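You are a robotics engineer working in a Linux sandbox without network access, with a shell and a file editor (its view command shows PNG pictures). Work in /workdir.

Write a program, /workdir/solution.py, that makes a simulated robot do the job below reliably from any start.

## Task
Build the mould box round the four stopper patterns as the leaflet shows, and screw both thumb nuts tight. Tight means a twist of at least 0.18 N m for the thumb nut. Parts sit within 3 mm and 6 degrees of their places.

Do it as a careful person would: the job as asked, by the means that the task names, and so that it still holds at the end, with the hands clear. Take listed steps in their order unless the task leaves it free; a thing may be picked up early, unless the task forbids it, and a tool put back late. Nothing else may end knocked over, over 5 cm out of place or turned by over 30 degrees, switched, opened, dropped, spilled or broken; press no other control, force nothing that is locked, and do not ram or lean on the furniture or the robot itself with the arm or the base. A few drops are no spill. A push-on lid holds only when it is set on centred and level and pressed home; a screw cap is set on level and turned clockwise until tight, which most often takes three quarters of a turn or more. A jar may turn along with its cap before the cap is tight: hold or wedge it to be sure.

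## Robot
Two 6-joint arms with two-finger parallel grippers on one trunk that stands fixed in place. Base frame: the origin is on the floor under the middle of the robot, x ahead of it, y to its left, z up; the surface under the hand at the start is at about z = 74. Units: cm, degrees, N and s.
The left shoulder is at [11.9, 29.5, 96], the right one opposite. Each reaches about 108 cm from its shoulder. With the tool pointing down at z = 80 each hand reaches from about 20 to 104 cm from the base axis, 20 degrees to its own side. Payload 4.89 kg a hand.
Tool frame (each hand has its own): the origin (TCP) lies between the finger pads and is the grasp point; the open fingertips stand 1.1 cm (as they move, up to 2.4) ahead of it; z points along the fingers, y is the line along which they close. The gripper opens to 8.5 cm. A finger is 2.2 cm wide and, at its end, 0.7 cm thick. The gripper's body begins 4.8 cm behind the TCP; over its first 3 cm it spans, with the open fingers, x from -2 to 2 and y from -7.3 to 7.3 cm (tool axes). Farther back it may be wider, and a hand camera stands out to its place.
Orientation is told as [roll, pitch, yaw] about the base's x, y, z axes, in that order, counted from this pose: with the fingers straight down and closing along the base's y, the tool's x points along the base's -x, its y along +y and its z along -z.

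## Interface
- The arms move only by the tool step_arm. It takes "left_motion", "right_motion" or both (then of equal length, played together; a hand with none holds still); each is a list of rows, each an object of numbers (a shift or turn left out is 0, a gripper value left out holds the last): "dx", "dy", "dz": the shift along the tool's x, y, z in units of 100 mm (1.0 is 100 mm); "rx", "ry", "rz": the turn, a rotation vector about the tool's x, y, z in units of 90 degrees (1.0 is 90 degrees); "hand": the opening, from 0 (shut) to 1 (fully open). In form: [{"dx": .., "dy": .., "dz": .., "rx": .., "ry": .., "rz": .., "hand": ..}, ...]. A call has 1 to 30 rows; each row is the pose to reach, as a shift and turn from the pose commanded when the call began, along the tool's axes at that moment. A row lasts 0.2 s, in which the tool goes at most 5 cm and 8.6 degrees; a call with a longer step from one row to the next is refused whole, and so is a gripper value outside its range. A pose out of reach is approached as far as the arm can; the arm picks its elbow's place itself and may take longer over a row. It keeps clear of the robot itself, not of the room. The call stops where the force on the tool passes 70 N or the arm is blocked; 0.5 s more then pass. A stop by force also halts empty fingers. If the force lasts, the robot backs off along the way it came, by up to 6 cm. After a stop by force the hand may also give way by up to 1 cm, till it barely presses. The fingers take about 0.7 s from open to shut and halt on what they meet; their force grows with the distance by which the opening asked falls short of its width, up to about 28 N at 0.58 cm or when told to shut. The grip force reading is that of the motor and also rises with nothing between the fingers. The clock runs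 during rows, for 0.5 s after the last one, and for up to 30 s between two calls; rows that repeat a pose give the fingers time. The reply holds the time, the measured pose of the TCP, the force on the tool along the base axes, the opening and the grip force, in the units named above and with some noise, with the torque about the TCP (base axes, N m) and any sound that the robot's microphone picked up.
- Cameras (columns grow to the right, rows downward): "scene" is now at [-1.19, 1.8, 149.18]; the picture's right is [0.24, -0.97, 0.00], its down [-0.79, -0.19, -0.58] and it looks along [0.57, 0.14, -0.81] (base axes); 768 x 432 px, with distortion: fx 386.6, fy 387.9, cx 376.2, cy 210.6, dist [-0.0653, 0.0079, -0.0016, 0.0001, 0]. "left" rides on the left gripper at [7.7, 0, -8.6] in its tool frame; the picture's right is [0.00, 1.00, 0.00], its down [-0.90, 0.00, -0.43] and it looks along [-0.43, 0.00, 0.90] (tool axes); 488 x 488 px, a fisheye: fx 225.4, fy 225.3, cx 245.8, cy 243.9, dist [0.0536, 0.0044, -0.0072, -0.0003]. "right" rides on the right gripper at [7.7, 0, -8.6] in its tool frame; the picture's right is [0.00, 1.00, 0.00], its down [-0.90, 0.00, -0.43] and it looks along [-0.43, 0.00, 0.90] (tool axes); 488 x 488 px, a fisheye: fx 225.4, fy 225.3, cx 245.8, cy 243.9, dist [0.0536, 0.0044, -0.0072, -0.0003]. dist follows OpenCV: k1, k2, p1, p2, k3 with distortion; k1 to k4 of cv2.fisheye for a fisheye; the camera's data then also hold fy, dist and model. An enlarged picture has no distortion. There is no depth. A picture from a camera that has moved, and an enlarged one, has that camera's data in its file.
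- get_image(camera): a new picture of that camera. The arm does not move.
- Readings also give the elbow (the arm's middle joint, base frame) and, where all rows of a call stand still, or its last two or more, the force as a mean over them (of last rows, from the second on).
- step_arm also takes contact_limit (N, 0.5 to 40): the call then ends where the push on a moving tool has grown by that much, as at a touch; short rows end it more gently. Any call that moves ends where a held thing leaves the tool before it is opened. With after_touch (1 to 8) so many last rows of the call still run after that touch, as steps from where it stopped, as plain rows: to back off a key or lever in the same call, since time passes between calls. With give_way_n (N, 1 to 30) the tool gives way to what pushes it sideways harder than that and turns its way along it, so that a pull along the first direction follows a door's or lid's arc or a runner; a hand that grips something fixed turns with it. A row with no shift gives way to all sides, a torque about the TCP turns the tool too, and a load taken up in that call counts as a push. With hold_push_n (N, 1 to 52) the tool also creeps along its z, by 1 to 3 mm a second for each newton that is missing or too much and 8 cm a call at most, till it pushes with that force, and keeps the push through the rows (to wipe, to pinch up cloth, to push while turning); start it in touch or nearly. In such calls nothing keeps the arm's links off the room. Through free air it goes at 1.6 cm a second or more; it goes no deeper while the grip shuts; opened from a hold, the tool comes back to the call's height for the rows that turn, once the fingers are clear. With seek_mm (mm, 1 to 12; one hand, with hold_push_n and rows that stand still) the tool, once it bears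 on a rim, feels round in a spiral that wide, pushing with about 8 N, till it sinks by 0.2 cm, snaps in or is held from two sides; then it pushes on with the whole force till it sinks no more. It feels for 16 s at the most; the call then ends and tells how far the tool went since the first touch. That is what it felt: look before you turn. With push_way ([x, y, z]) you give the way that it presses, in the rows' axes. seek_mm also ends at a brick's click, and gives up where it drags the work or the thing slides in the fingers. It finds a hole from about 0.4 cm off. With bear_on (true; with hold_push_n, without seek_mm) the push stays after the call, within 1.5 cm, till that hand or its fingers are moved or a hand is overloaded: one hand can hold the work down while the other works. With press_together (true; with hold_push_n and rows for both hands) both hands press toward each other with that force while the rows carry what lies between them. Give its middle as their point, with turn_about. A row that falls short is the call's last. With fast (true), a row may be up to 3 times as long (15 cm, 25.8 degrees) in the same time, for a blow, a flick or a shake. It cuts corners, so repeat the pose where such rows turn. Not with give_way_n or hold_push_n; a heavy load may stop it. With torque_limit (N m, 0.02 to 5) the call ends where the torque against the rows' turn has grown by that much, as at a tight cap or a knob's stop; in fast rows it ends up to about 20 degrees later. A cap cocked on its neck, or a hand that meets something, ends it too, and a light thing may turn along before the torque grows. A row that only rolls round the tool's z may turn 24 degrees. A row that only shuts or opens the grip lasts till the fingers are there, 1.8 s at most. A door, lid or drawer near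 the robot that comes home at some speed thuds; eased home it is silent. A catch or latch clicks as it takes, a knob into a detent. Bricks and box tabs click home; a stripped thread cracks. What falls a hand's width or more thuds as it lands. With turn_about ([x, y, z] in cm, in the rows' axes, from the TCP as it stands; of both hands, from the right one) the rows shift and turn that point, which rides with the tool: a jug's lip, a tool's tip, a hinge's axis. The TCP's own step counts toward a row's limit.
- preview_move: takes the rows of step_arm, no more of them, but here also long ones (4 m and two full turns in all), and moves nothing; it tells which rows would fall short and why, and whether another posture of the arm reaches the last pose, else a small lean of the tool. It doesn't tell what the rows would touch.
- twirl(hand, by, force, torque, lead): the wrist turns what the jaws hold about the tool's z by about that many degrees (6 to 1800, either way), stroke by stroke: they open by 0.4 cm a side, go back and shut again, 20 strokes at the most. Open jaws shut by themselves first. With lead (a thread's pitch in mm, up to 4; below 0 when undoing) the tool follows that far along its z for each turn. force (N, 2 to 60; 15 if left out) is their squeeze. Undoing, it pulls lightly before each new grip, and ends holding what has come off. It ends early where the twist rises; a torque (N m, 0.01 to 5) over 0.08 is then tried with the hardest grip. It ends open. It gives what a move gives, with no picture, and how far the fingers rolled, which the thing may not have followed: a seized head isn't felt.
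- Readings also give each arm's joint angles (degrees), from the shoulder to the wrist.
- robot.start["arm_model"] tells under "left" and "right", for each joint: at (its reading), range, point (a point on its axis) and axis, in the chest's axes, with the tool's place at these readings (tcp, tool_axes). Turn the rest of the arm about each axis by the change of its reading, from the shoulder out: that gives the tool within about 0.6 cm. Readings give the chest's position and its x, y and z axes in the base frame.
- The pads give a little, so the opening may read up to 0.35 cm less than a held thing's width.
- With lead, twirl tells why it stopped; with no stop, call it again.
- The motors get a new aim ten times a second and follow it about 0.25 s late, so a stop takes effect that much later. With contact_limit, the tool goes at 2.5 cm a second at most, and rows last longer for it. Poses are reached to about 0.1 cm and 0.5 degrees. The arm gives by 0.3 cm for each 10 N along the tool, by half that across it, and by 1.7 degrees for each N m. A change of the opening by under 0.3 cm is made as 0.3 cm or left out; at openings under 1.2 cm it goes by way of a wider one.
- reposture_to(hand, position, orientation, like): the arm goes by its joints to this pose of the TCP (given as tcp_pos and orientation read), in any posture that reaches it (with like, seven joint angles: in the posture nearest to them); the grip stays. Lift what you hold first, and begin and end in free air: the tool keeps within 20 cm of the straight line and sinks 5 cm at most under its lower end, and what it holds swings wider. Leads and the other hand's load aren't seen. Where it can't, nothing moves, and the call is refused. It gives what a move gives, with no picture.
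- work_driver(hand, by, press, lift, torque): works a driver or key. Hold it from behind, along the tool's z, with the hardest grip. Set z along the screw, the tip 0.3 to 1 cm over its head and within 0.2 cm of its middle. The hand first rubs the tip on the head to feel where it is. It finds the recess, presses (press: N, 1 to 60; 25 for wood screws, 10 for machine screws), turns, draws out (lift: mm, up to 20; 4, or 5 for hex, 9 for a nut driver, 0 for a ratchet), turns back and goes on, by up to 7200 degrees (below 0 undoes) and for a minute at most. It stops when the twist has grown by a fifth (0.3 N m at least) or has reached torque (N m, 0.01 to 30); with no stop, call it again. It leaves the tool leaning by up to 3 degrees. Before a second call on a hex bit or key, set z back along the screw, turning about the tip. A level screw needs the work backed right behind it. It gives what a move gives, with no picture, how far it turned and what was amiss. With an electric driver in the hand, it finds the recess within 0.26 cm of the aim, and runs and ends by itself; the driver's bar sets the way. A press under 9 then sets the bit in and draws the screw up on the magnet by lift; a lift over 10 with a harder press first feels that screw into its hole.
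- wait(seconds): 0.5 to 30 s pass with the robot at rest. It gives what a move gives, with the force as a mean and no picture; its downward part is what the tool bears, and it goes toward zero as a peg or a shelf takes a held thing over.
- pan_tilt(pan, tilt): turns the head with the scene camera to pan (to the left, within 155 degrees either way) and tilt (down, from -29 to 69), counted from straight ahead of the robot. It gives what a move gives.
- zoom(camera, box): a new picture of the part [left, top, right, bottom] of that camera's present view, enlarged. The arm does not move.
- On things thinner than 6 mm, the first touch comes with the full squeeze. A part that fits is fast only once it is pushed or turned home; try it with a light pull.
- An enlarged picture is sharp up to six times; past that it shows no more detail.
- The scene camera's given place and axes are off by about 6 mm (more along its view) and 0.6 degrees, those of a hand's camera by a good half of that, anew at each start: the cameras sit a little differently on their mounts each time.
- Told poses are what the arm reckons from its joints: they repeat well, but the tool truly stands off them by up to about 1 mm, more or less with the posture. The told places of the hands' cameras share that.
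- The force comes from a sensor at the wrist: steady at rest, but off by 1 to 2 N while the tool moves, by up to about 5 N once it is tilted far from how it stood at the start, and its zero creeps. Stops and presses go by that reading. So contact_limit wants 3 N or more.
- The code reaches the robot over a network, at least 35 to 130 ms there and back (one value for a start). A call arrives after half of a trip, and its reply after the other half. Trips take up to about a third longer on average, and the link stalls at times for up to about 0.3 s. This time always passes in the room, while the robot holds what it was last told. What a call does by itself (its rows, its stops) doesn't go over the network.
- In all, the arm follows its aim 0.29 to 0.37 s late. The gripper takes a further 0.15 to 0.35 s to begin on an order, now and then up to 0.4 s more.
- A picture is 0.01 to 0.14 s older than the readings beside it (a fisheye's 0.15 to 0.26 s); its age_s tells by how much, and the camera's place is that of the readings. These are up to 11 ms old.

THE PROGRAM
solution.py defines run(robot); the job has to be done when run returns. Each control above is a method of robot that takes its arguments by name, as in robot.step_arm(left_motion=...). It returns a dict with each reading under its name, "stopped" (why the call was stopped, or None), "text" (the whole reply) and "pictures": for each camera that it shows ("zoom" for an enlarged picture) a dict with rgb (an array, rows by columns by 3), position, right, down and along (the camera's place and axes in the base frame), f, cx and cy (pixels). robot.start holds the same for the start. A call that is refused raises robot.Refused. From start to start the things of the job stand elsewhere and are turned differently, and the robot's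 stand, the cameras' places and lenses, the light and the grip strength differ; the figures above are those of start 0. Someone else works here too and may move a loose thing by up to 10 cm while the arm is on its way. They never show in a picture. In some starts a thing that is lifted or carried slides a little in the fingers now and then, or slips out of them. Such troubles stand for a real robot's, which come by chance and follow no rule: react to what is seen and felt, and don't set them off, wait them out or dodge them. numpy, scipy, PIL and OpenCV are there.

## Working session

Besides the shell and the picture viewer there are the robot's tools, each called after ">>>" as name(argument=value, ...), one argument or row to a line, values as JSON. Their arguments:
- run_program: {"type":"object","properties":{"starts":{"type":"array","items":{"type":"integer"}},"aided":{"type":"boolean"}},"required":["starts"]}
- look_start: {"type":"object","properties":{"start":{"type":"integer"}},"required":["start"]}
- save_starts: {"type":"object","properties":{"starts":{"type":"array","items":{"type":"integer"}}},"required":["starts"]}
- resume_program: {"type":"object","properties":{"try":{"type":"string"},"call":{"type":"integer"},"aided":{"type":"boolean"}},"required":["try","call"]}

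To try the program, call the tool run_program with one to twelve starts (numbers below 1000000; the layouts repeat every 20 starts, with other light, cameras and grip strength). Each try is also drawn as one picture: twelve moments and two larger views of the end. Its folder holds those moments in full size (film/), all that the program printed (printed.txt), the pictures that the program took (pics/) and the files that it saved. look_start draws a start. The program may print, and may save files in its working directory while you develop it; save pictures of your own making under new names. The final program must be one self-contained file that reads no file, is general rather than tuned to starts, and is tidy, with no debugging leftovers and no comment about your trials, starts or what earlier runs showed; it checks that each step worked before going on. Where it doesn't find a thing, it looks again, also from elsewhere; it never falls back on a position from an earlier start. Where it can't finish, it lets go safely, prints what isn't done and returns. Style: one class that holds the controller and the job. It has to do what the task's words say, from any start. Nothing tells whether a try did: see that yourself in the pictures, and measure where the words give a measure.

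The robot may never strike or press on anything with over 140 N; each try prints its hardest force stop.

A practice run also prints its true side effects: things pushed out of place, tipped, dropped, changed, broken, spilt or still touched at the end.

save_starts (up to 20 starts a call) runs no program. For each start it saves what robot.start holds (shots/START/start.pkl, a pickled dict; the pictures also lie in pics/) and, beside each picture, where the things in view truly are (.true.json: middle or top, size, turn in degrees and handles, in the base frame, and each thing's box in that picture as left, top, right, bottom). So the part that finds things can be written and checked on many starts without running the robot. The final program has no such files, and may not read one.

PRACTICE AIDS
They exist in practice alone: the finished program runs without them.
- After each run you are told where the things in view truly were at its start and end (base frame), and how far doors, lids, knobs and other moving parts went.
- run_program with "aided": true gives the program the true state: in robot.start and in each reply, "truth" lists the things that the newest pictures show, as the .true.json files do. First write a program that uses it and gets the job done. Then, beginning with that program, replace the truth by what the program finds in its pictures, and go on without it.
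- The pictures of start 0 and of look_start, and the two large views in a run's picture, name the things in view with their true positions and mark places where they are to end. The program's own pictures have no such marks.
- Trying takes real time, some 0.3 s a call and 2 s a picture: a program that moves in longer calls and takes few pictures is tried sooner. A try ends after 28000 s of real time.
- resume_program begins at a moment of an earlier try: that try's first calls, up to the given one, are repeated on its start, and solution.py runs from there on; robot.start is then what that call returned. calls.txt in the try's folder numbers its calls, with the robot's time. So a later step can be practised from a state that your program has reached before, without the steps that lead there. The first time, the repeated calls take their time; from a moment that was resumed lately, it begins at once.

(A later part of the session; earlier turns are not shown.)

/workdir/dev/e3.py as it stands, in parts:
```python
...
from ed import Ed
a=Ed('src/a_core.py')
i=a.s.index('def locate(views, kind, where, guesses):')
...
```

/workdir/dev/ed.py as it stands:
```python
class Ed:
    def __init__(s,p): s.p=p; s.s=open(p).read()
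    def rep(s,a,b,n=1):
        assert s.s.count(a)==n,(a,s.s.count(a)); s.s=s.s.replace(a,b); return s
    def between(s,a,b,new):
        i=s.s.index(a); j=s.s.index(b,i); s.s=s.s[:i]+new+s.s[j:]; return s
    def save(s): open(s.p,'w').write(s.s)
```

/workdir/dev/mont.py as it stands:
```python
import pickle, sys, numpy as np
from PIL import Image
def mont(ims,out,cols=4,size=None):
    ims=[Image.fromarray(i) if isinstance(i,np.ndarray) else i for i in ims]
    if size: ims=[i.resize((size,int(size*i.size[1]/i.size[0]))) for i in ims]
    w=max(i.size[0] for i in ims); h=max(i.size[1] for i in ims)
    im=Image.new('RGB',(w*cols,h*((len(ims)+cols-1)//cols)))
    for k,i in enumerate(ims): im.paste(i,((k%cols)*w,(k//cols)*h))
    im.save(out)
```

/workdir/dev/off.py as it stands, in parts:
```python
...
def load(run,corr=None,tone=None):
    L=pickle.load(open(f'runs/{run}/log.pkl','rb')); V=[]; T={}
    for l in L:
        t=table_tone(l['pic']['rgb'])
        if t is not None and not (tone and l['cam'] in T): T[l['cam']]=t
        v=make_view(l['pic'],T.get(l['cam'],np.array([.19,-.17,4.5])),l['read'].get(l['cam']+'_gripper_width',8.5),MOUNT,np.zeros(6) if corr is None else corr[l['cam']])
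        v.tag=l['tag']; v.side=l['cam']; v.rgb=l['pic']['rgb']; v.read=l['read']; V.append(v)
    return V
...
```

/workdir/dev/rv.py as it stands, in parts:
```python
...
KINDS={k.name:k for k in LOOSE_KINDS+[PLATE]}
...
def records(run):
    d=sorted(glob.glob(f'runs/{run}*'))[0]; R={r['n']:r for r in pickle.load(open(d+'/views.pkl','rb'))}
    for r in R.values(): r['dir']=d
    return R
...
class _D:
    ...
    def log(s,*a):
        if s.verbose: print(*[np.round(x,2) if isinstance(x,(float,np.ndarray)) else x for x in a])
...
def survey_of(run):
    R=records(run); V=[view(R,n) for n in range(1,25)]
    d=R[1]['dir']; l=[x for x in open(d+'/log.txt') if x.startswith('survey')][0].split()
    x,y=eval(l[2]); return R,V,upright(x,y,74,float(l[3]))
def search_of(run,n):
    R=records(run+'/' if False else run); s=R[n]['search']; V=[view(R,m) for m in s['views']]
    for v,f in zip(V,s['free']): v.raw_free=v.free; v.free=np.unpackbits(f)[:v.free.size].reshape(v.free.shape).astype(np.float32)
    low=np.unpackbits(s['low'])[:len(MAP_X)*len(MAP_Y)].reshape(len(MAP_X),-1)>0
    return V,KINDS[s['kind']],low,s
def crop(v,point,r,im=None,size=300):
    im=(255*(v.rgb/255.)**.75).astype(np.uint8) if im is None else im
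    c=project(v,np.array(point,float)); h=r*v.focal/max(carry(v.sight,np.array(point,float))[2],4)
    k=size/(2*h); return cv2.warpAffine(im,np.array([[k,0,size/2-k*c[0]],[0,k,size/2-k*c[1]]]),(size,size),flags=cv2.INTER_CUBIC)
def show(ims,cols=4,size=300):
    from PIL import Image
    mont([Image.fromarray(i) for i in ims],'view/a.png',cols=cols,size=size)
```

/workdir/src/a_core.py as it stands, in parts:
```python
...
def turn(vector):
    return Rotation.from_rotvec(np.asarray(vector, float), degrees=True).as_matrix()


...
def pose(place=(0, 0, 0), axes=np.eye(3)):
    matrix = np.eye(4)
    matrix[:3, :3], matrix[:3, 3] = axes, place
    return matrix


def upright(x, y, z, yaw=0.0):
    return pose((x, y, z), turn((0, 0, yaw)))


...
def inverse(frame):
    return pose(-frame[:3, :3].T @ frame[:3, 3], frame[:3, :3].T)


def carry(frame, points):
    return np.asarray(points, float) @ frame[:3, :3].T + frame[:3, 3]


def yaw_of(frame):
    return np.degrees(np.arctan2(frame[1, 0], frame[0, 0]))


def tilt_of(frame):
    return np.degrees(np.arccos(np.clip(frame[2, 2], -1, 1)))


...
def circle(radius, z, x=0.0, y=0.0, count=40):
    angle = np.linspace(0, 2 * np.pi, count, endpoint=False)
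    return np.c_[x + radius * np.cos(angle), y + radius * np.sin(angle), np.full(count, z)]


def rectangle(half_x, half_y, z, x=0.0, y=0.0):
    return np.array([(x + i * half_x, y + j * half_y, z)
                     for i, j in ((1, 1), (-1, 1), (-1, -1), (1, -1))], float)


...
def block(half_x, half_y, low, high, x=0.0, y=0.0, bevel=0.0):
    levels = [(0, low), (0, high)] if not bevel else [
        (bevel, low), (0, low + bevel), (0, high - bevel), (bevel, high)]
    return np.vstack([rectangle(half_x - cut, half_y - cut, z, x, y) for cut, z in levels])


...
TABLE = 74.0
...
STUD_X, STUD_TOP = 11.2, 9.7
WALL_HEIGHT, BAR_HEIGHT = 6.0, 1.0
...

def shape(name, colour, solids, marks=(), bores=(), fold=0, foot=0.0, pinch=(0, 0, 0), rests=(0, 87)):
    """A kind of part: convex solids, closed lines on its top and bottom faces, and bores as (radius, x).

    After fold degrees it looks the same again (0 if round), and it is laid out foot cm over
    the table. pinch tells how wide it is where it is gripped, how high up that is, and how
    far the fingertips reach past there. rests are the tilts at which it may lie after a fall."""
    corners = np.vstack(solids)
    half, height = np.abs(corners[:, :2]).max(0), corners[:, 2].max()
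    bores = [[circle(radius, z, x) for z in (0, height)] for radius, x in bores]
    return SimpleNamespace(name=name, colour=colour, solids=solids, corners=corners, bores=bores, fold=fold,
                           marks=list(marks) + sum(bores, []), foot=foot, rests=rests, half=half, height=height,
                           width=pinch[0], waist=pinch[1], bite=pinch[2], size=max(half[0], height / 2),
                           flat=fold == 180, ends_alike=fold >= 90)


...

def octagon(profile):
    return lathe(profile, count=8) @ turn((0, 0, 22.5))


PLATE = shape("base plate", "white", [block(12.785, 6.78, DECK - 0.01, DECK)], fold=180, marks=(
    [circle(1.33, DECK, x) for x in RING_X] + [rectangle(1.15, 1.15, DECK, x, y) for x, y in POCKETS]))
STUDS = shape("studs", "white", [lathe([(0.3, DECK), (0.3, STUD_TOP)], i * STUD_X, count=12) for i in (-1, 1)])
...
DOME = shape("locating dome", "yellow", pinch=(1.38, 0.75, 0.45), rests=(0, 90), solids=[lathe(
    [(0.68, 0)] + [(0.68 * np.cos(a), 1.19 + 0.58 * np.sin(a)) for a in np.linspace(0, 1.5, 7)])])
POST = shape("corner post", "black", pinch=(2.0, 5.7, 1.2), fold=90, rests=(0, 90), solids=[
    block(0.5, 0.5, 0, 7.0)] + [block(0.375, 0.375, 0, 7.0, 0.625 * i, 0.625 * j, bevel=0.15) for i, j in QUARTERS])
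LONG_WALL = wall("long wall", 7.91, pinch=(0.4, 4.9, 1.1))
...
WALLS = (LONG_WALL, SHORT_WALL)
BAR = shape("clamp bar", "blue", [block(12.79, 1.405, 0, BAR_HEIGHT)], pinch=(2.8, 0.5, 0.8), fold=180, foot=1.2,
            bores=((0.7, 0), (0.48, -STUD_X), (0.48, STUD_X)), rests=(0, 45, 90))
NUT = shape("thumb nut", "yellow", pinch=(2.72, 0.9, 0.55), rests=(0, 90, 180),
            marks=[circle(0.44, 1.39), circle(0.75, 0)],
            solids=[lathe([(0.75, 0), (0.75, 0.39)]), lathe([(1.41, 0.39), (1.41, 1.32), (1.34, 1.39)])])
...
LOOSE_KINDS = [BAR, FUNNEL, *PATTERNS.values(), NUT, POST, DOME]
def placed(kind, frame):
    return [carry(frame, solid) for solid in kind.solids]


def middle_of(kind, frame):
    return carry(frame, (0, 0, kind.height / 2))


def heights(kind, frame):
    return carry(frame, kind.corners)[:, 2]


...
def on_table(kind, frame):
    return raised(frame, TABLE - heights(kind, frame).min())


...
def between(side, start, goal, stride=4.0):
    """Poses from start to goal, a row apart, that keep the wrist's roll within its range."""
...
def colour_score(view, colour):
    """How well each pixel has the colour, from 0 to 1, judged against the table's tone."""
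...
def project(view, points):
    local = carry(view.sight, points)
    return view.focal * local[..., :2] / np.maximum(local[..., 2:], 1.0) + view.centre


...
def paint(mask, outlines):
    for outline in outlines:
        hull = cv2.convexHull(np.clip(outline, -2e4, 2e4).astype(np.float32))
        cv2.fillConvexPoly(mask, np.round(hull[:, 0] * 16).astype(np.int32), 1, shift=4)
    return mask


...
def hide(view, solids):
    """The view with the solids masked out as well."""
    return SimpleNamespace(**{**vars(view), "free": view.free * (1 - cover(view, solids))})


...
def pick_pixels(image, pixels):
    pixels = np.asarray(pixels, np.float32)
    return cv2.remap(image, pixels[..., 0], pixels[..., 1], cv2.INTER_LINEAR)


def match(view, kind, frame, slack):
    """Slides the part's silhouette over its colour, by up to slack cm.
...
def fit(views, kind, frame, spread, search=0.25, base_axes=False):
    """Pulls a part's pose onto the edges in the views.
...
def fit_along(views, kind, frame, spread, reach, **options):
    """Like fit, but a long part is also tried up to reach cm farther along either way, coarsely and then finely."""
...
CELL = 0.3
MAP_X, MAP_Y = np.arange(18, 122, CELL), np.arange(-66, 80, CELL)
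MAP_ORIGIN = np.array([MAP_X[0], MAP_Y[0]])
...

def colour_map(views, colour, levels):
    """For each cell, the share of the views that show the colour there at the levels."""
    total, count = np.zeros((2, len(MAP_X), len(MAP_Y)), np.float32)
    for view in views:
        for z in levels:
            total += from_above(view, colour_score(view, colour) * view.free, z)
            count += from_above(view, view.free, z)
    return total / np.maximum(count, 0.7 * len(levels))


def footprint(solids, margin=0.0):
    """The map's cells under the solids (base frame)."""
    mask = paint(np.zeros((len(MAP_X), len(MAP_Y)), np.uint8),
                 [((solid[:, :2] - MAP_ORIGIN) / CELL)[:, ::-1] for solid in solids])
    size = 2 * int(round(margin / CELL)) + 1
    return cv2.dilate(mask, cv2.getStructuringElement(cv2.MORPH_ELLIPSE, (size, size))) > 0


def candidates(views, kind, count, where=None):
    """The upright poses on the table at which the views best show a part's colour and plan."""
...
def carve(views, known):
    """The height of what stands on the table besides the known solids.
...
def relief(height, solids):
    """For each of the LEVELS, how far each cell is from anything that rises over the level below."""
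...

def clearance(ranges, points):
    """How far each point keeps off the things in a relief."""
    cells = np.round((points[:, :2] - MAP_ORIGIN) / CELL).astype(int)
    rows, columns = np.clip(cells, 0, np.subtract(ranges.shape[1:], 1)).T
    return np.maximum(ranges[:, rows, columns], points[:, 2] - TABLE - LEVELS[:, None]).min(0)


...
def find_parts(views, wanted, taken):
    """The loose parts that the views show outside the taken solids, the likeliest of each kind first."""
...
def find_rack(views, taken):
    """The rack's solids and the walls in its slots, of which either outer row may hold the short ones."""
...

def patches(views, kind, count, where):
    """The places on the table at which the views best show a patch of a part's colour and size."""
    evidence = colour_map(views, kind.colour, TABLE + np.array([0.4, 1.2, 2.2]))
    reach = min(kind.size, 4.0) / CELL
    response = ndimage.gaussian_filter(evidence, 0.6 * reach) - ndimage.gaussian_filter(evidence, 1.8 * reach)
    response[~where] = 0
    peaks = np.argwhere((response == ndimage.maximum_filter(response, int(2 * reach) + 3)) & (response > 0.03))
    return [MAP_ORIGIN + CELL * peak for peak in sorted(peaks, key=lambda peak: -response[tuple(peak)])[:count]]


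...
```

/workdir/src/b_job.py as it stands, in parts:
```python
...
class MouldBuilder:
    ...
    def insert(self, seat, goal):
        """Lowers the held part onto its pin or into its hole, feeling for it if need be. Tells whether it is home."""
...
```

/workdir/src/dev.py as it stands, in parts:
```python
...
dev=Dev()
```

```bash
cd /workdir && W=170 python dev/drops.py '013*' -pattern -dome -post; python -c "import mujoco" 
```

```text
## 013_start1
   pointed pattern c119 DROP #55[82.4,5.3,75.3]t87 #59[82.3,5.3,75.2]t85 P(l p85 s0 r1.1) SLIDE P(l p90 s0 r4.0) P(l p90 s0 r3.9) P(l p90 s0 r4.0) P(l p90 s0 r3.9) P(l p90 s
   locating dome c426 DROP #138none #162[101.7,59.2,76.2]t90 #166none P(r p-0 s0 r2.6 D) !506:slipped out of fingers #173[68.2,-5.8,74.6]t90 #177[68.2,-5.9,74.6]t89 P(r p-0 
   corner post c649 DROP #221[88.0,70.2,75.0]t90 #225none #249[67.1,0.2,77.5]t0 #253[67.0,0.1,78.2]t0 P(l p-0 s0 r2.1 D) OK
## 013_start3
   drum pattern c95 DROP #47[58.9,5.4,78.1]t10 #51[59.0,5.5,78.2]t17 P(r p-16 s0 r1.8) SLIDE P(r p-0 s0 r3.1 D) OK
   pointed pattern c162 DROP #70[54.4,9.3,77.0]t82 #74[54.3,9.3,77.1]t84 P(l p-84 s45 r0.3) P(l p-0 s0 r2.3 D) OK
   locating dome c323 DROP #125[52.9,-19.9,74.8]t0 #129[53.2,-19.8,74.9]t0 P(r p-0 s0 r3.4 D) OK
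## 013_start6
   faceted pattern c143 DROP #63[59.4,17.8,77.0]t86 #67[59.4,17.7,77.1]t84 P(l p84 s0 r0.3) P(l p-0 s0 r3.8 D) !176:left hand met somethin P(l p84 s0 r0.3) P(l p-0 s0 r4.2 D
   faceted pattern c283 !283:is not where it was #113[59.9,17.5,77.1]t88 #117[59.9,17.4,77.1]t88 P(l p88 s-45 r-0.1) !306:left hand met somethin #123[59.9,17.5,77.1]t88 #127
   locating dome c410 DROP #162[74.4,-1.7,74.6]t90 #166[74.4,-1.7,74.6]t90 P(r p-0 s0 r2.3 D) OK
   locating dome c479 !479:left hand met somethin P(l p-0 s0 r3.6 D) !500:left hand met somethin SLIDE P(l p-0 s0 r3.6 D) !521:left hand met somethin GIVEUP
   corner post c561 DROP #211[46.6,18.7,79.3]t0 #215[46.6,18.7,79.3]t0 P(l p0 s0 r1.7 D) OK
## 013_start7
   pointed pattern c143 DROP #63[52.2,7.1,78.3]t8 #67[52.2,7.2,78.3]t7 P(l p7 s0 r1.0 D) SLIDE OK
   corner post c315 DROP #122[50.6,21.2,75.0]t90 #126[50.7,21.2,74.9]t90 P(l p-0 s0 r2.5 D) OK
## 013_start8
   ball pattern c167 DROP #71[59.8,-5.9,77.0]t85 #75[59.8,-6.0,76.9]t84 P(r p84 s-45 r0.2) P(r p-0 s0 r5.0 D) OK
   corner post c350 DROP #134[58.4,7.2,77.5]t0 #138[58.4,7.2,77.4]t0 P(l p-0 s0 r2.1 D) P(l p0 s0 r2.1 D) OK
   corner post c402 DROP #154[74.5,37.4,77.4]t0 #158[74.4,37.3,77.4]t0 P(l p-0 s0 r3.9 D) !429:slipped out of fingers GIVEUP
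## 013_start11
   pointed pattern c119 DROP #55[48.2,12.0,75.2]t86 #59[48.2,11.9,75.2]t85 P(l p85 s-45 r0.5) P(l p-0 s0 r3.6 D) OK
   ball pattern c205 !205:is not where it was #85[75.1,-4.9,76.2]t0 #89[75.1,-4.9,76.2]t0 P(l p-0 s0 r1.6 D) OK
   corner post c375 DROP #144[99.5,70.3,75.]t90 #148none #172none P(l p-0 s0 r3.8 D) !460:left hand met somethin SLIDE P(l p-0 s0 r4.2 D) !482:left hand met somethin P(l p-0
## 013_start12
   faceted pattern c144 DROP #63[45.9,6.3,78.0]t0 #67[45.9,6.3,78.1]t0 P(l p-0 s0 r1.2 D) OK
   locating dome c218 DROP #90[44.2,5.6,76.7]t1 #94[44.2,5.6,76.6]t2 P(r p-0 s0 r2.5 D)
   locating dome c243 DROP #101[52.3,-6.8,74.8]t0 #105[52.3,-6.9,74.9]t0 P(r p-0 s0 r2.7 D) OK
   locating dome c316 DROP GIVEUP
   corner post c367 !367:is not where it was #145[61.5,-0.3,75.0]t90 #149[61.4,-0.3,75.0]t90 P(l p-0 s0 r1.8 D) OK
   corner post c412 !412:left hand met somethin #162[61.5,-0.3,75.0]t90 #166[61.5,-0.3,75.0]t90 P(l p-90 s45 r-0.1) !433:left hand met somethin #171[61.5,-0.3,75.0]t90 #175[
## 013_start13
   ball pattern c167 DROP #71[73.6,-0.0,77.0]t82 #75[73.6,-0.1,77.1]t79 P(r p-79 s30 r-0.1) SLIDE P(r p-0 s0 r6.9 D) OK
   locating dome c232 DROP #94[97.2,54.9,75.8]t1 #98none #122[96.7,54.3,76.1]t89 #126none P(r p-0 s0 r2.1 D) SLIDE OK
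   locating dome c366 DROP #149[73.1,-21.5,74.8]t0 #153[73.1,-21.5,74.8]t0 P(r p-0 s0 r1.4 D) OK
   locating dome c466 !466:no locating dome was f #213[98.6,50.8,76.5]t92 #217none !526:no locating dome was f #241[96.7,54.2,76.1]t90 #245none !586:no locating dome was f G
   corner post c644 DROP #268[78.4,38.2,77.5]t0 #272[78.4,38.2,77.5]t0 P(l p-0 s0 r4.5 D) !670:slipped out of fingers #279[54.1,11.5,77.5]t0 #283[54.0,11.5,77.5]t0 P(l p0 s0
## 013_start14
   drum pattern c95 DROP #47[56.2,-17.8,75.3]t87 #51[56.2,-17.8,75.3]t89 P(r p89 s-45 r-0.1) P(r p-0 s0 r1.6 D) OK
   drum pattern c145 DROP #66[56.4,13.3,76.9]t85 #70[56.3,13.4,77.0]t85 P(r p89 s-45 r0.8) P(r p-0 s0 r5.9 D) OK
   faceted pattern c213 DROP #89[61.5,-0.8,78.0]t1 #93[61.5,-0.9,78.1]t0 P(l p85 s-45 r-0.1) P(l p0 s0 r1.4 D) OK
   faceted pattern c259 !259:left hand met somethin #106[56.3,13.4,76.9]t84 #110[56.3,13.4,77.0]t85 P(r p-85 s45 r-0.1) !280:right hand met somethi #115[56.3,13.4,76.9]t85 #
   locating dome c375 DROP #153[59.3,-25.6,74.6]t90 #157[59.3,-25.6,74.7]t90 P(r p-0 s0 r2.1 D) OK
   corner post c486 DROP #192[72.6,32.2,74.9]t90 #196[72.6,32.1,74.9]t90 P(l p-0 s0 r6.8 D) !518:left hand met somethin P(l p-0 s0 r6.8 D) OK
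   corner post c616 !616:is not where it was #236[72.6,32.2,74.9]t90 #240[72.6,32.1,74.9]t90 P(l p90 s-45 r1.1) !637:is not where it was #246[72.6,32.2,74.9]t90 #250[72.6,32
## 013_start16
   pointed pattern c119 DROP #55[60.3,-14.8,75.3]t87 #59[60.3,-14.8,75.2]t84 P(r p84 s-45 r-0.1) P(r p-0 s-30 r0.7) P(r p84 s-45 r0.5) P(r p-0 s0 r4.4 D) OK
   corner post c366 DROP #138[112.8,-59.0,75.9]t90 #142none #166[113.3,-59.3,76.2]t89 #170none P(l p-0 s0 r5.8 D) P(l p0 s0 r5.8 D) !462:left hand met somethin P(l p-0 s0 r5
## 013_start18
   drum pattern c167 DROP #71[94.5,-21.8,75.3]t87 #75[94.3,-21.8,75.3]t80 P(r p80 s15 r-0.1) !188:right hand met somethi #80[94.7,-22.1,75.3]t80 #84[94.7,-22.1,75.4]t80 P(r 
   locating dome c276 DROP #118[59.,-2.7,76.6]t3 #122[58.9,-2.7,76.7]t0 P(r p-0 s0 r1.9 D) !296:is not where it was #128[84.9,-11.7,74.8]t0 #132[84.9,-11.7,74.8]t1 P(r p-0 s
   locating dome c322 DROP #139[72.6,-19.1,74.6]t90 #143[72.6,-19.1,74.6]t90 P(r p90 s-45 r0.6) P(r p-0 s0 r5.7 D) OK
   corner post c435 DROP #178[59.2,-3.8,77.5]t102 #182[59.1,-3.8,77.7]t105 P(l p-75 s30 r-0.1) !453:is not where it was #187[59.1,-4.,78.2]t117 #191[59.0,-4.0,78.2]t117 P(l 
## 013_start19
   faceted pattern c119 DROP #55[72.1,-25.3,76.2]t0 #59[72.0,-25.3,76.3]t0 P(r p-0 s0 r2.6 D) OK
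   drum pattern c193 DROP #82[52.6,-32.3,75.3]t87 #86[52.6,-32.4,75.3]t89 P(r p89 s-45 r2.8) P(r p-0 s0 r7.2 D) OK
   corner post c425 DROP #161[59.7,33.7,77.5]t1 #165[59.7,33.7,77.4]t0 P(l p0 s0 r3.0 D) OK
```

```bash
cd /workdir && cat > dev/t26.py <<'E'
from rv import *
ims=[]
for a in sys.argv[1:]:
    run,n=a.split(':')
    V,k,low,s=search_of('013_start'+run+'/' if False else '013_start'+run,int(n))
    for v in V[:4]:
        ims.append((255*(v.rgb/255.)**.75).astype(np.uint8))
show(ims,4,400)
E
sed -i "s|d=sorted(glob.glob(f'runs/{run}\*'))\[0\]|d=sorted(glob.glob(f'runs/{run}*'),key=len)[0]|" dev/rv.py; python dev/t26.py 3:209 6:246 8:176 8:219
```

```text
(no output)
```

View /workdir/view/a.png

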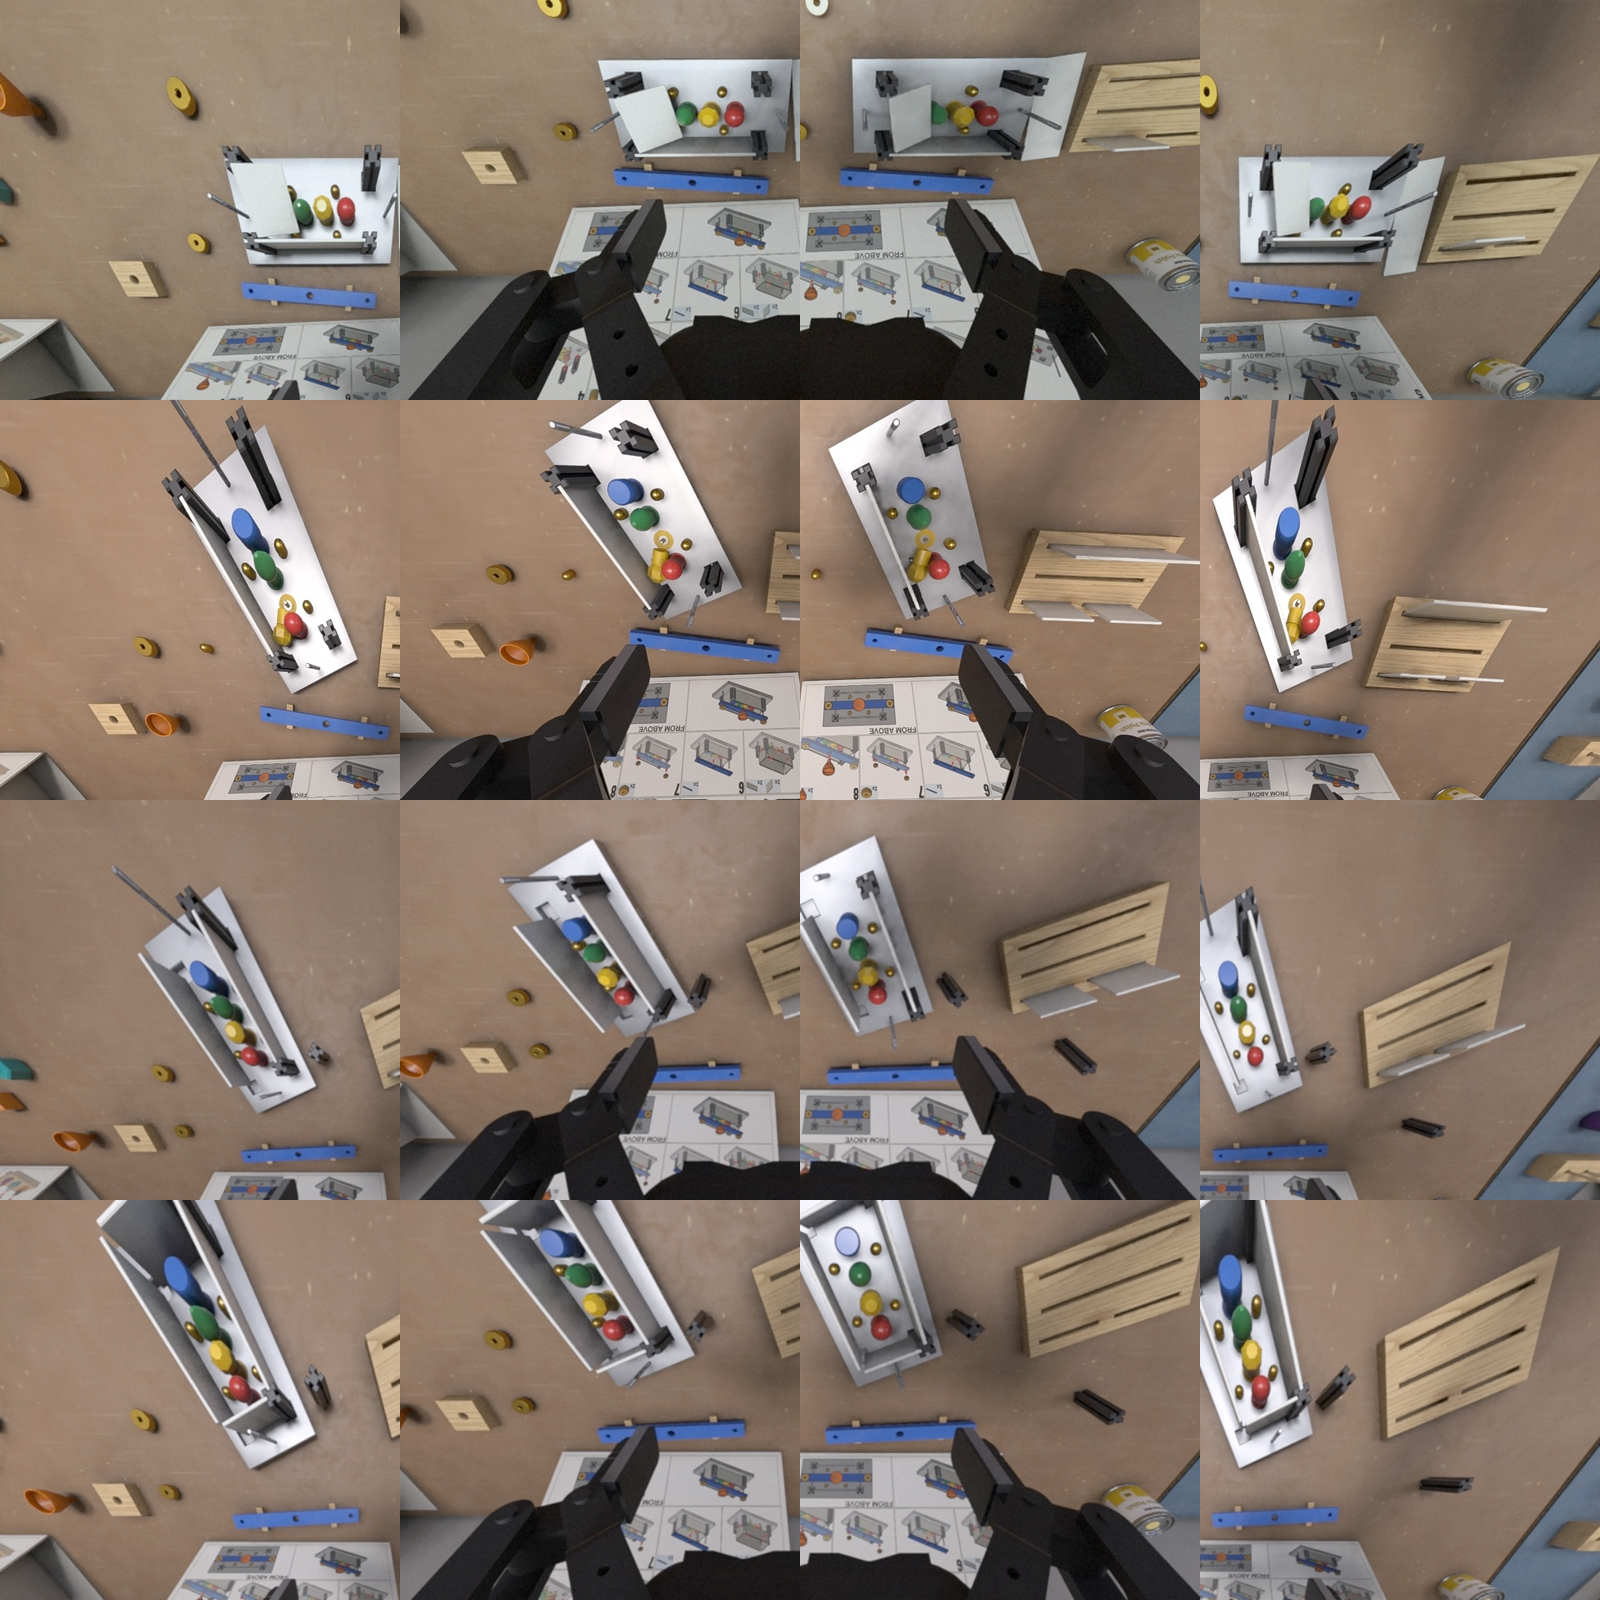

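```bash
cd /workdir && sed -i 's/show(ims,4,400)/show(ims,4,330)/' dev/t26.py && python dev/t26.py 12:192 14:278 18:334 16:210
```

```text
(no output)
```

View /workdir/view/a.png

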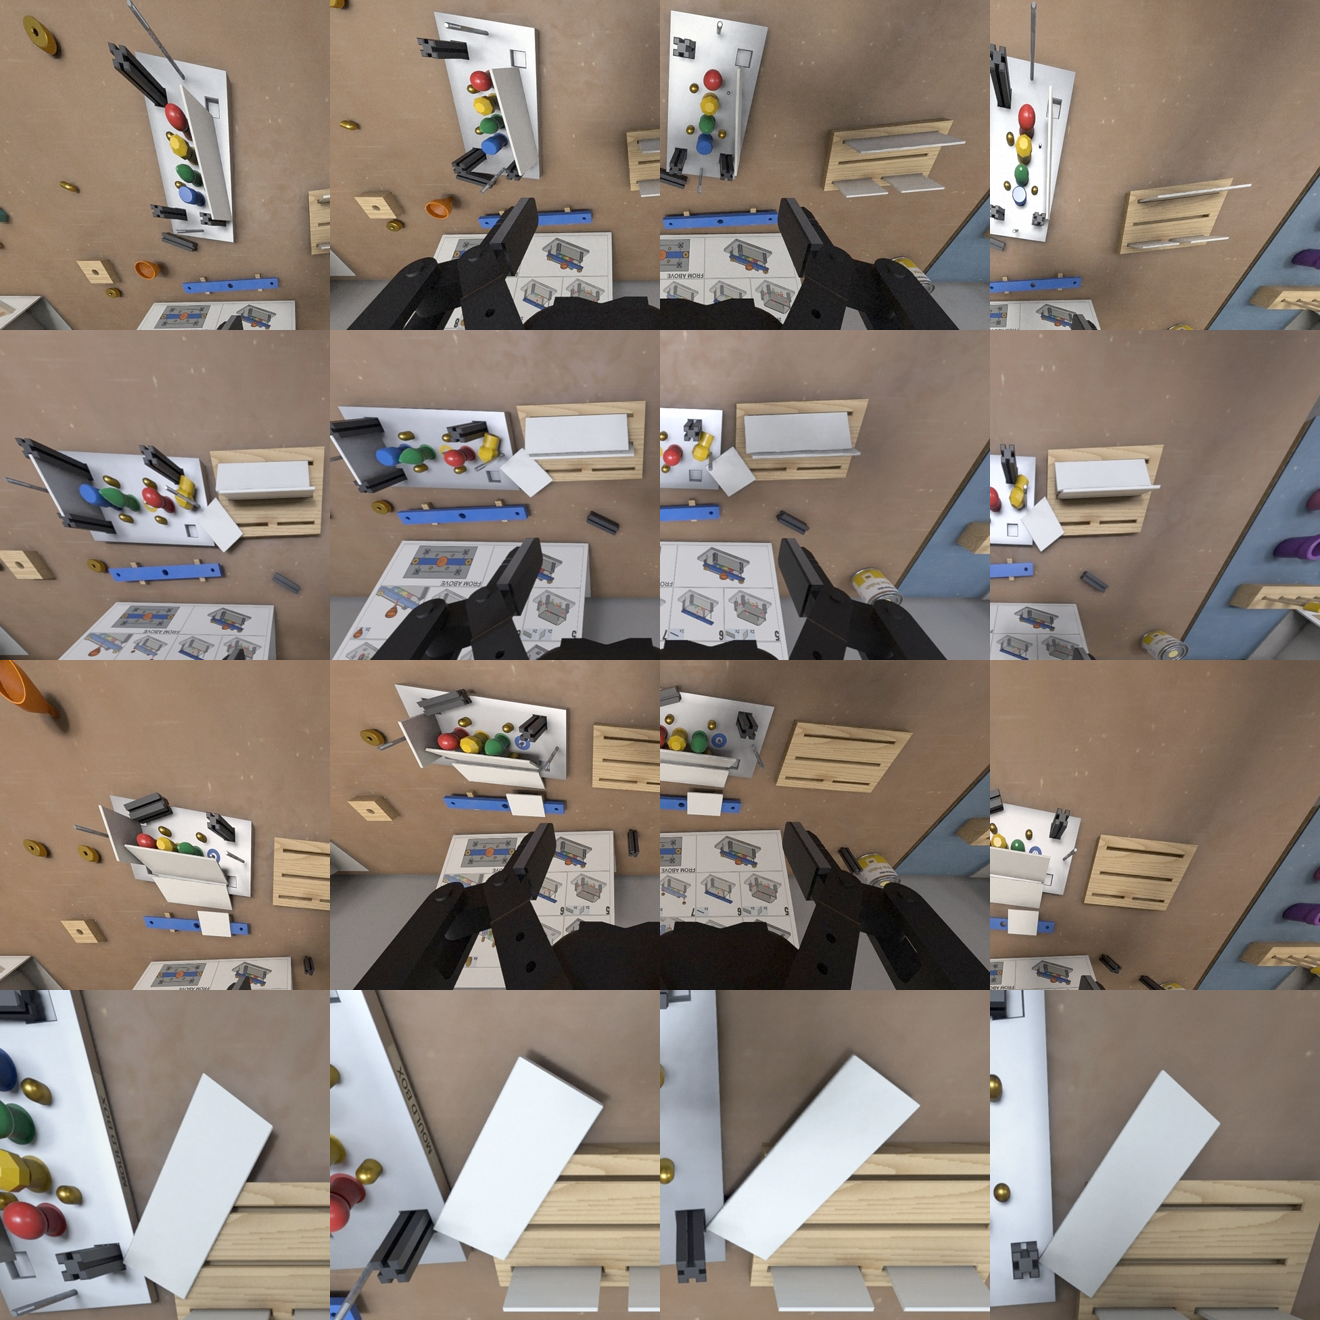

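```bash
cd /workdir && cat > dev/t27.py <<'E'
from rv import *
ims=[]
for run,n,p in [('13',94,(65.4,.3,76.7)),('12',94,(44.2,5.6,76.6)),('18',122,(58.9,-2.7,76.7)),('3',129,(53.2,-19.8,74.9)),('6',166,(74.4,-1.7,74.6))]:
    V,k,low,s=search_of('013_start'+run,n)
    for v in V[:4]:
        T=upright(p[0],p[1],p[2]-.88)
        m=paint(np.zeros(v.free.shape,np.uint8),[project(v,carry(T,DOME.solids[0]*(.8,.8,1)))])>0
        m&=v.tones[2]<1.2
        if m.sum()<5: ims.append(crop(v,p,3,size=200)); continue
        r,b,l=[np.percentile(t[m],[20,50,80]) for t in v.tones]
        print(run,v.n,'red',r,'blue',b,'light',l,'y %.2f o %.2f'%(colour_score(v,'yellow')[m].mean(),colour_score(v,'orange')[m].mean()))
        ims.append(crop(v,p,3,size=200))
show(ims,4,200)
E
python dev/t27.py
```

```text
13 91 red [-0.02 -0.01  0.02] blue [-0.03  0.03  0.04] light [0.1  0.74 0.81] y 0.00 o 0.00
13 92 red [-0.02  0.04  0.16] blue [-0.56 -0.05  0.06] light [-0.14  0.26  0.43] y 0.19 o 0.00
13 93 red [-0.02 -0.    0.13] blue [-0.47  0.03  0.06] light [-0.19  0.34  0.4 ] y 0.15 o 0.00
13 94 red [-0.02 -0.02  0.03] blue [-0.06  0.04  0.05] light [-0.27  0.61  0.72] y 0.06 o 0.00
12 91 red [0.22 0.27 0.34] blue [-1.19 -1.04 -0.67] light [-0.8  -0.58 -0.32] y 0.85 o 0.02
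12 92 red [0.22 0.27 0.38] blue [-1.19 -1.05 -0.65] light [-0.6  -0.28 -0.01] y 0.77 o 0.09
12 93 red [0.2  0.26 0.31] blue [-1.12 -0.99 -0.58] light [-0.35 -0.15  0.14] y 0.83 o 0.02
12 94 red [0.21 0.27 0.32] blue [-1.13 -1.01 -0.56] light [-0.63 -0.47 -0.1 ] y 0.82 o 0.01
18 119 red [0.23 0.28 0.33] blue [-1.29 -1.08 -0.76] light [-0.64 -0.49 -0.16] y 0.90 o 0.01
18 120 red [0.2  0.26 0.3 ] blue [-1.18 -1.   -0.57] light [-0.45 -0.28 -0.01] y 0.82 o 0.00
18 121 red [0.2  0.26 0.3 ] blue [-1.15 -0.97 -0.57] light [-0.37 -0.18  0.08] y 0.83 o 0.00
18 122 red [0.22 0.27 0.35] blue [-1.2  -1.02 -0.7 ] light [-0.7  -0.53 -0.14] y 0.84 o 0.07
3 126 red [0.27 0.36 0.44] blue [-1.28 -1.13 -0.91] light [-0.71 -0.58 -0.28] y 0.95 o 0.08
3 127 red [0.27 0.37 0.45] blue [-1.29 -1.09 -0.96] light [-0.78 -0.56 -0.19] y 0.98 o 0.10
3 128 red [0.27 0.37 0.45] blue [-1.33 -1.12 -0.95] light [-0.67 -0.54 -0.27] y 0.98 o 0.07
3 129 red [0.27 0.36 0.46] blue [-1.32 -1.14 -0.93] light [-0.73 -0.62 -0.3 ] y 0.93 o 0.09
6 163 red [0.24 0.27 0.35] blue [-1.16 -1.06 -0.92] light [-0.49 -0.17  0.3 ] y 0.97 o 0.00
6 164 red [0.21 0.25 0.37] blue [-1.13 -0.98 -0.58] light [-0.58 -0.36 -0.1 ] y 0.82 o 0.01
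6 165 red [0.21 0.25 0.4 ] blue [-1.21 -0.97 -0.62] light [-0.62 -0.31 -0.07] y 0.84 o 0.01
6 166 red [0.22 0.26 0.37] blue [-1.21 -1.03 -0.87] light [-0.59 -0.19  0.49] y 0.96 o 0.01
```

View /workdir/view/a.png

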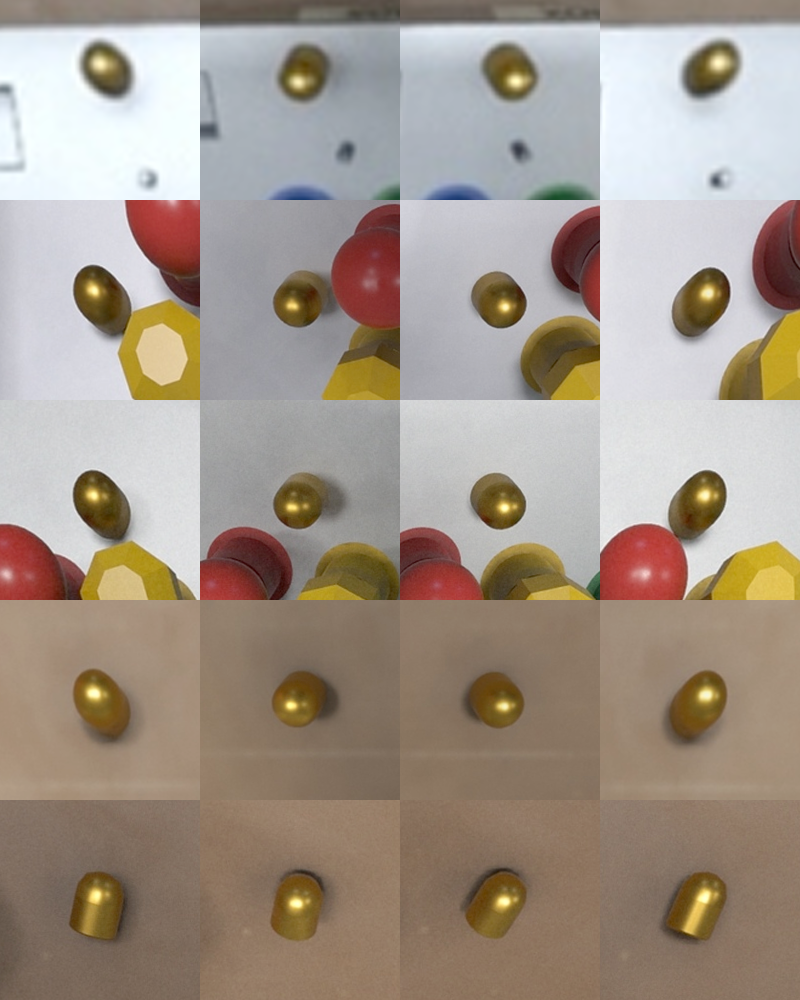

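```bash
cd /workdir && cp -r src src_v3 && cat > /tmp/e1.py <<'E'
import sys; sys.path.insert(0,'dev')
from ed import Ed
e=Ed('src/a_core.py')
i=e.s.index('def patches(views')
e.s=e.s[:i]+'''def strangers(views, known):
    """For each colour of the kit, the map's cells where the views show it outside the known solids."""
    views, cells = [hide(view, known) for view in views], {}
    for colour in {kind.colour for kind in LOOSE_KINDS + [LONG_WALL]}:
        shown = np.max([colour_map(views, colour, [TABLE + z], least=2) for z in (0.3, 1.5, 3, 4.5)], axis=0)
        cells[colour] = ndimage.binary_dilation(shown > 0.6, iterations=3) & ~footprint(known, 1.0)
        for view in views:
            view.scores.pop(colour)
    return cells


def patches(views, kind, count, where):
    """The points at which the views best agree on a patch of a part's colour and size."""
    levels, reach = TABLE + np.arange(0.7, 10, 1.4), min(kind.size, 4.0) / CELL
    evidence = np.array([colour_map(views, kind.colour, [z], least=2.5) for z in levels])
    inner, outer = (ndimage.gaussian_filter(evidence, (0, width, width)) for width in (0.6 * reach, 1.8 * reach))
    response = (inner - outer).max(0) * where
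    peaks = np.argwhere((response == ndimage.maximum_filter(response, int(2 * reach) + 3)) & (response > 0.03))
    return [np.array([MAP_X[i], MAP_Y[j], levels[(inner - outer)[:, i, j].argmax()]])
            for i, j in sorted(peaks, key=lambda peak: -response[tuple(peak)])[:count]]


def triangulate(views, kind, frame, slack):
    """How well the views show the part turned as in the pose, and the pose shifted to where their rays meet."""
    curvature, qualities = 0.002 * np.eye(3), []
    pull = curvature @ middle_of(kind, frame)
    for view in views:
        hit = match(view, kind, frame, slack)
        if hit and hit[0] > 0:
            eye = inverse(view.sight)[:3, 3]
            ray = middle_of(kind, hit[1]) - eye
            across = hit[0] ** 2 * (np.eye(3) - np.outer(ray, ray) / (ray @ ray))
            curvature, pull = curvature + across, pull + across @ eye
            qualities.append(hit[0])
    shift = np.linalg.solve(curvature, pull) - middle_of(kind, frame)
    return sum(qualities) / max(len(views), 1), pose(shift) @ frame


def lying_poses(views, kind, point):
    """The poses near a point, each at another tilt, in which a part's silhouette fits the views best."""
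    slack, poses = 1.2 + kind.size / 3, []
    for tilt in kind.tilts:
        level = not tilt[1] and tilt[0] in (0, 180)
        period = kind.fold if level else 180 if kind.ends_alike and tilt == (90, 0) else 360
        trials = [triangulate(views, kind, pose(point, turn((0, 0, yaw)) @ turn((*tilt, 0)))
                              @ pose((0, 0, -kind.height / 2)), slack)
                  for yaw in np.arange(0, period or 1, min(50 / kind.size, 15))]
        best = max(range(len(trials)), key=lambda index: trials[index][0])
        poses.append(trials[best])
        if period == 360:
            poses.append(trials[(best + len(trials) // 2) % len(trials)])
    return [frame for quality, frame in sorted(poses, key=lambda option: -option[0])[:6] if quality > 0.12]


def panel_poses(view, kind):
    """The poses in which a wall's face would fill one of the smooth white patches of a view."""
    steep = np.hypot(*np.gradient(cv2.GaussianBlur(view.tones[2], (0, 0), 0.8)))
    face, poses = rectangle(kind.half[0], kind.height / 2, 0), []
    for limit in (0.008, 0.016, 0.04):
        smooth = ndimage.binary_opening((steep < limit) & (colour_score(view, "white") > 0.2), iterations=2)
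        labels, _ = ndimage.label(smooth)
        for label in np.flatnonzero(np.bincount(labels[smooth]) > 500):
            patch = ndimage.binary_dilation(labels == label, iterations=2)
            corners = cv2.approxPolyN(cv2.convexHull(np.argwhere(patch)[:, ::-1].astype(np.float32)), 4)
            if patch.sum() < 0.7 * cv2.contourArea(corners) or corners.size < 8:
                continue
            for first in (0, 1):
                rays = (np.roll(corners.reshape(4, 2), first, 0) - view.centre) / view.focal
                _, turns, places, misses = cv2.solvePnPGeneric(face, rays, np.eye(3), None, flags=cv2.SOLVEPNP_IPPE)
                for vector, place, miss in zip(turns, places, np.ravel(misses)):
                    frame = (inverse(view.sight) @ pose(place.ravel(), turn(np.degrees(vector.ravel())))
                             @ pose((0, kind.height / 2, 0), turn((90, 0, 0))))
                    if miss * place[2] < 0.5 and abs(heights(kind, frame).min() - TABLE - 3) < 6.5:
                        poses.append(frame)
    return poses


def nearest_views(views, place):
    """The four nearest of the views that show a place on the table."""
    ring = circle(2, TABLE + 1, *place[:2])
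    showing = [view for view in views if pick_pixels(view.free, project(view, ring)[None]).any()]
    return sorted(showing, key=lambda view: np.linalg.norm(inverse(view.sight)[:3, 3] - ring[0]))[:4]


def rate(views, kind, frame, reach):
    """Fits a guess at a fallen part to the nearest views, and tells how well its edges and colour agree."""
    near, spread = nearest_views(views, middle_of(kind, frame)), (0.6, 0.6, 0.6, 10, 10, 10)
    for search in (1.4, 0.7)[not kind.flat:]:
        frame, _ = fit(near, kind, frame, spread, search, base_axes=True)
    frame, support = fit_along(near, kind, frame, spread, reach, base_axes=True)
    quality = np.mean([hit[0] for hit in (match(view, kind, frame, 0.05) for view in near) if hit] or [0])
    aloft = heights(kind, frame).min() - TABLE
    score = (1.5 * support if kind in WALLS else support + min(quality, 0.7) * 0.8) * (-0.5 < aloft < 10)
    dev.log("   rest", kind.name, middle_of(kind, frame), "tilt", tilt_of(frame), "yaw", yaw_of(frame), "aloft", aloft, "q", quality, "sup", support, "score", score)  # DEV
    return SimpleNamespace(score=score, pose=on_table(kind, frame) if aloft < 0.15 else frame)


def distinct(kind, finds):
    """The finds, the best first, without those that lie about where a better one does."""
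    kept = []
    for find in sorted(finds, key=lambda find: -find.score):
        if all(np.linalg.norm(middle_of(kind, find.pose) - middle_of(kind, other.pose)) > 1 for other in kept):
            kept.append(find)
    return kept


def locate(views, kind, where, guesses):
    """The places where the views may show a fallen part, within some cells of the map, with the likeliest first."""
    def allowed(frame):
        return where[cells_of(middle_of(kind, frame)[None])][0]

    trials = candidates(views, kind, 2, where) if kind.flat else []
    for point in patches(views, kind, 2 if kind.flat else 4, where):
        trials += lying_poses(nearest_views(views, point), kind, point)
    for view in views if kind in WALLS else ():
        trials += panel_poses(view, kind)
    finds = distinct(kind, [rate(views, kind, frame, 0) for frame in guesses + list(filter(allowed, trials))])
    if kind.flat:
        finds = distinct(kind, finds + [rate(views, kind, find.pose, 3.0) for find in finds[:3]])
    return [find for find in finds if allowed(find.pose)]
'''
e.rep('''def colour_map(views, colour, levels):
    """For each cell, the share of the views that show the colour there at the levels."""''','''def colour_map(views, colour, levels, least=0.7):
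    """For each cell, the share of the views (counted as at least so many) that show the colour there at the levels."""''')
e.rep("np.maximum(count, 0.7 * len(levels))","np.maximum(count, least * len(levels))")
e.rep('''def clearance(ranges, points):
    """How far each point keeps off the things in a relief."""
    cells = np.round((points[:, :2] - MAP_ORIGIN) / CELL).astype(int)
    rows, columns = np.clip(cells, 0, np.subtract(ranges.shape[1:], 1)).T
''','''def cells_of(points):
    cells = np.round((points[:, :2] - MAP_ORIGIN) / CELL).astype(int)
    return tuple(np.clip(cells, 0, (len(MAP_X) - 1, len(MAP_Y) - 1)).T)


def clearance(ranges, points):
    """How far each point keeps off the things in a relief."""
    rows, columns = cells_of(points)
''')
e.between('def shape(name','def octagon','''def shape(name, colour, solids, marks=(), bores=(), fold=0, foot=0.0, pinch=(0, 0, 0), rests=(0, 87), tilts=None):
    """A kind of part: convex solids, closed lines on its top and bottom faces, and bores as (radius, x).

    After fold degrees it looks the same again (0 if round), and it is laid out foot cm over
    the table. pinch tells how wide it is where it is gripped, how high up that is, and how
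    far the fingertips reach past there. rests are the tilts at which it lies still on the table,
    and tilts (about its x and y) those at which it is looked for after a fall."""
    corners = np.vstack(solids)
    half, height = np.abs(corners[:, :2]).max(0), corners[:, 2].max()
    bores = [[circle(radius, z, x) for z in (0, height)] for radius, x in bores]
    return SimpleNamespace(name=name, colour=colour, solids=solids, corners=corners, bores=bores, fold=fold,
                           marks=list(marks) + sum(bores, []), foot=foot, half=half, height=height, rests=rests,
                           tilts=tilts or [(tilt, 0) for tilt in range(0, 91 if fold >= 90 else 181, 30)],
                           width=pinch[0], waist=pinch[1], bite=pinch[2], size=max(half[0], height / 2),
                           flat=fold == 180, ends_alike=fold >= 90)


def wall(name, half, pinch):
    return shape(name, "white", [block(half, 0.205, 0, WALL_HEIGHT)], fold=180, foot=0.5, pinch=pinch, rests=(0, 90),
                 marks=[rectangle(half, 0.205, z) for z in (0, WALL_HEIGHT)], tilts=[(0, 0), (45, 0), (90, 0)])


''')
e.rep("(0.48, STUD_X)), rests=(0, 45, 90))","(0.48, STUD_X)), rests=(0, 90),\n            tilts=[(0, 0), (90, 0), (0, 10), (0, 22), (60, 15)])")
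e.save()
E
python /tmp/e1.py && cat > dev/t28.py <<'E'
from rv import *
import re
def survey_known(run):
    R,V,plate=survey_of(run)
    rack,walls=find_rack(V,placed(PLATE,plate))
    wanted=Counter({k.name:1 for k in LOOSE_KINDS}); wanted.update({NUT.name:1,POST.name:3,DOME.name:3})
    parts=walls+find_parts(V,wanted,placed(PLATE,plate)+rack)
    known=[s for p in parts for s in placed(p.kind,p.pose)]+placed(STUDS,plate)+placed(PLATE,plate)+rack
    return dict(plate=plate,rack=rack,parts=[(p.kind.name,p.pose) for p in parts],height=carve(V,known),strange=strangers(V,known))
def cached(run):
    f=f'dev/cache_{run}.pkl'
    if not os.path.exists(f): pickle.dump(survey_known(run),open(f,'wb'))
    return pickle.load(open(f,'rb'))
if __name__=='__main__':
    ims=[]
    for run in sys.argv[1:]:
        t=time.time(); c=cached(run); print(run,round(time.time()-t,1))
        im=np.zeros(c['height'].shape+(3,),np.uint8)+(c['height']>0)[...,None].astype(np.uint8)*50
        for k,col in dict(white=(200,200,200),black=(255,0,255),red=(255,0,0),green=(0,255,0),blue=(0,0,255),yellow=(255,255,0),orange=(255,128,0)).items(): im[c['strange'][k]]=col
        im[footprint([s for n,T in c['parts'] for s in placed(KINDS[n],T)]+placed(PLATE,c['plate'])+c['rack'])]=(0,140,140)
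        ims.append(np.ascontiguousarray(im[::-1,::-1]))
    show(ims,3,480)
E
python dev/t28.py 013_start1 013_start3 013_start13 013_start16 013_start18 013_start8
```

```text
013_start1 10.3
013_start3 11.0
013_start13 11.4
013_start16 11.3
013_start18 12.2
013_start8 12.0
```

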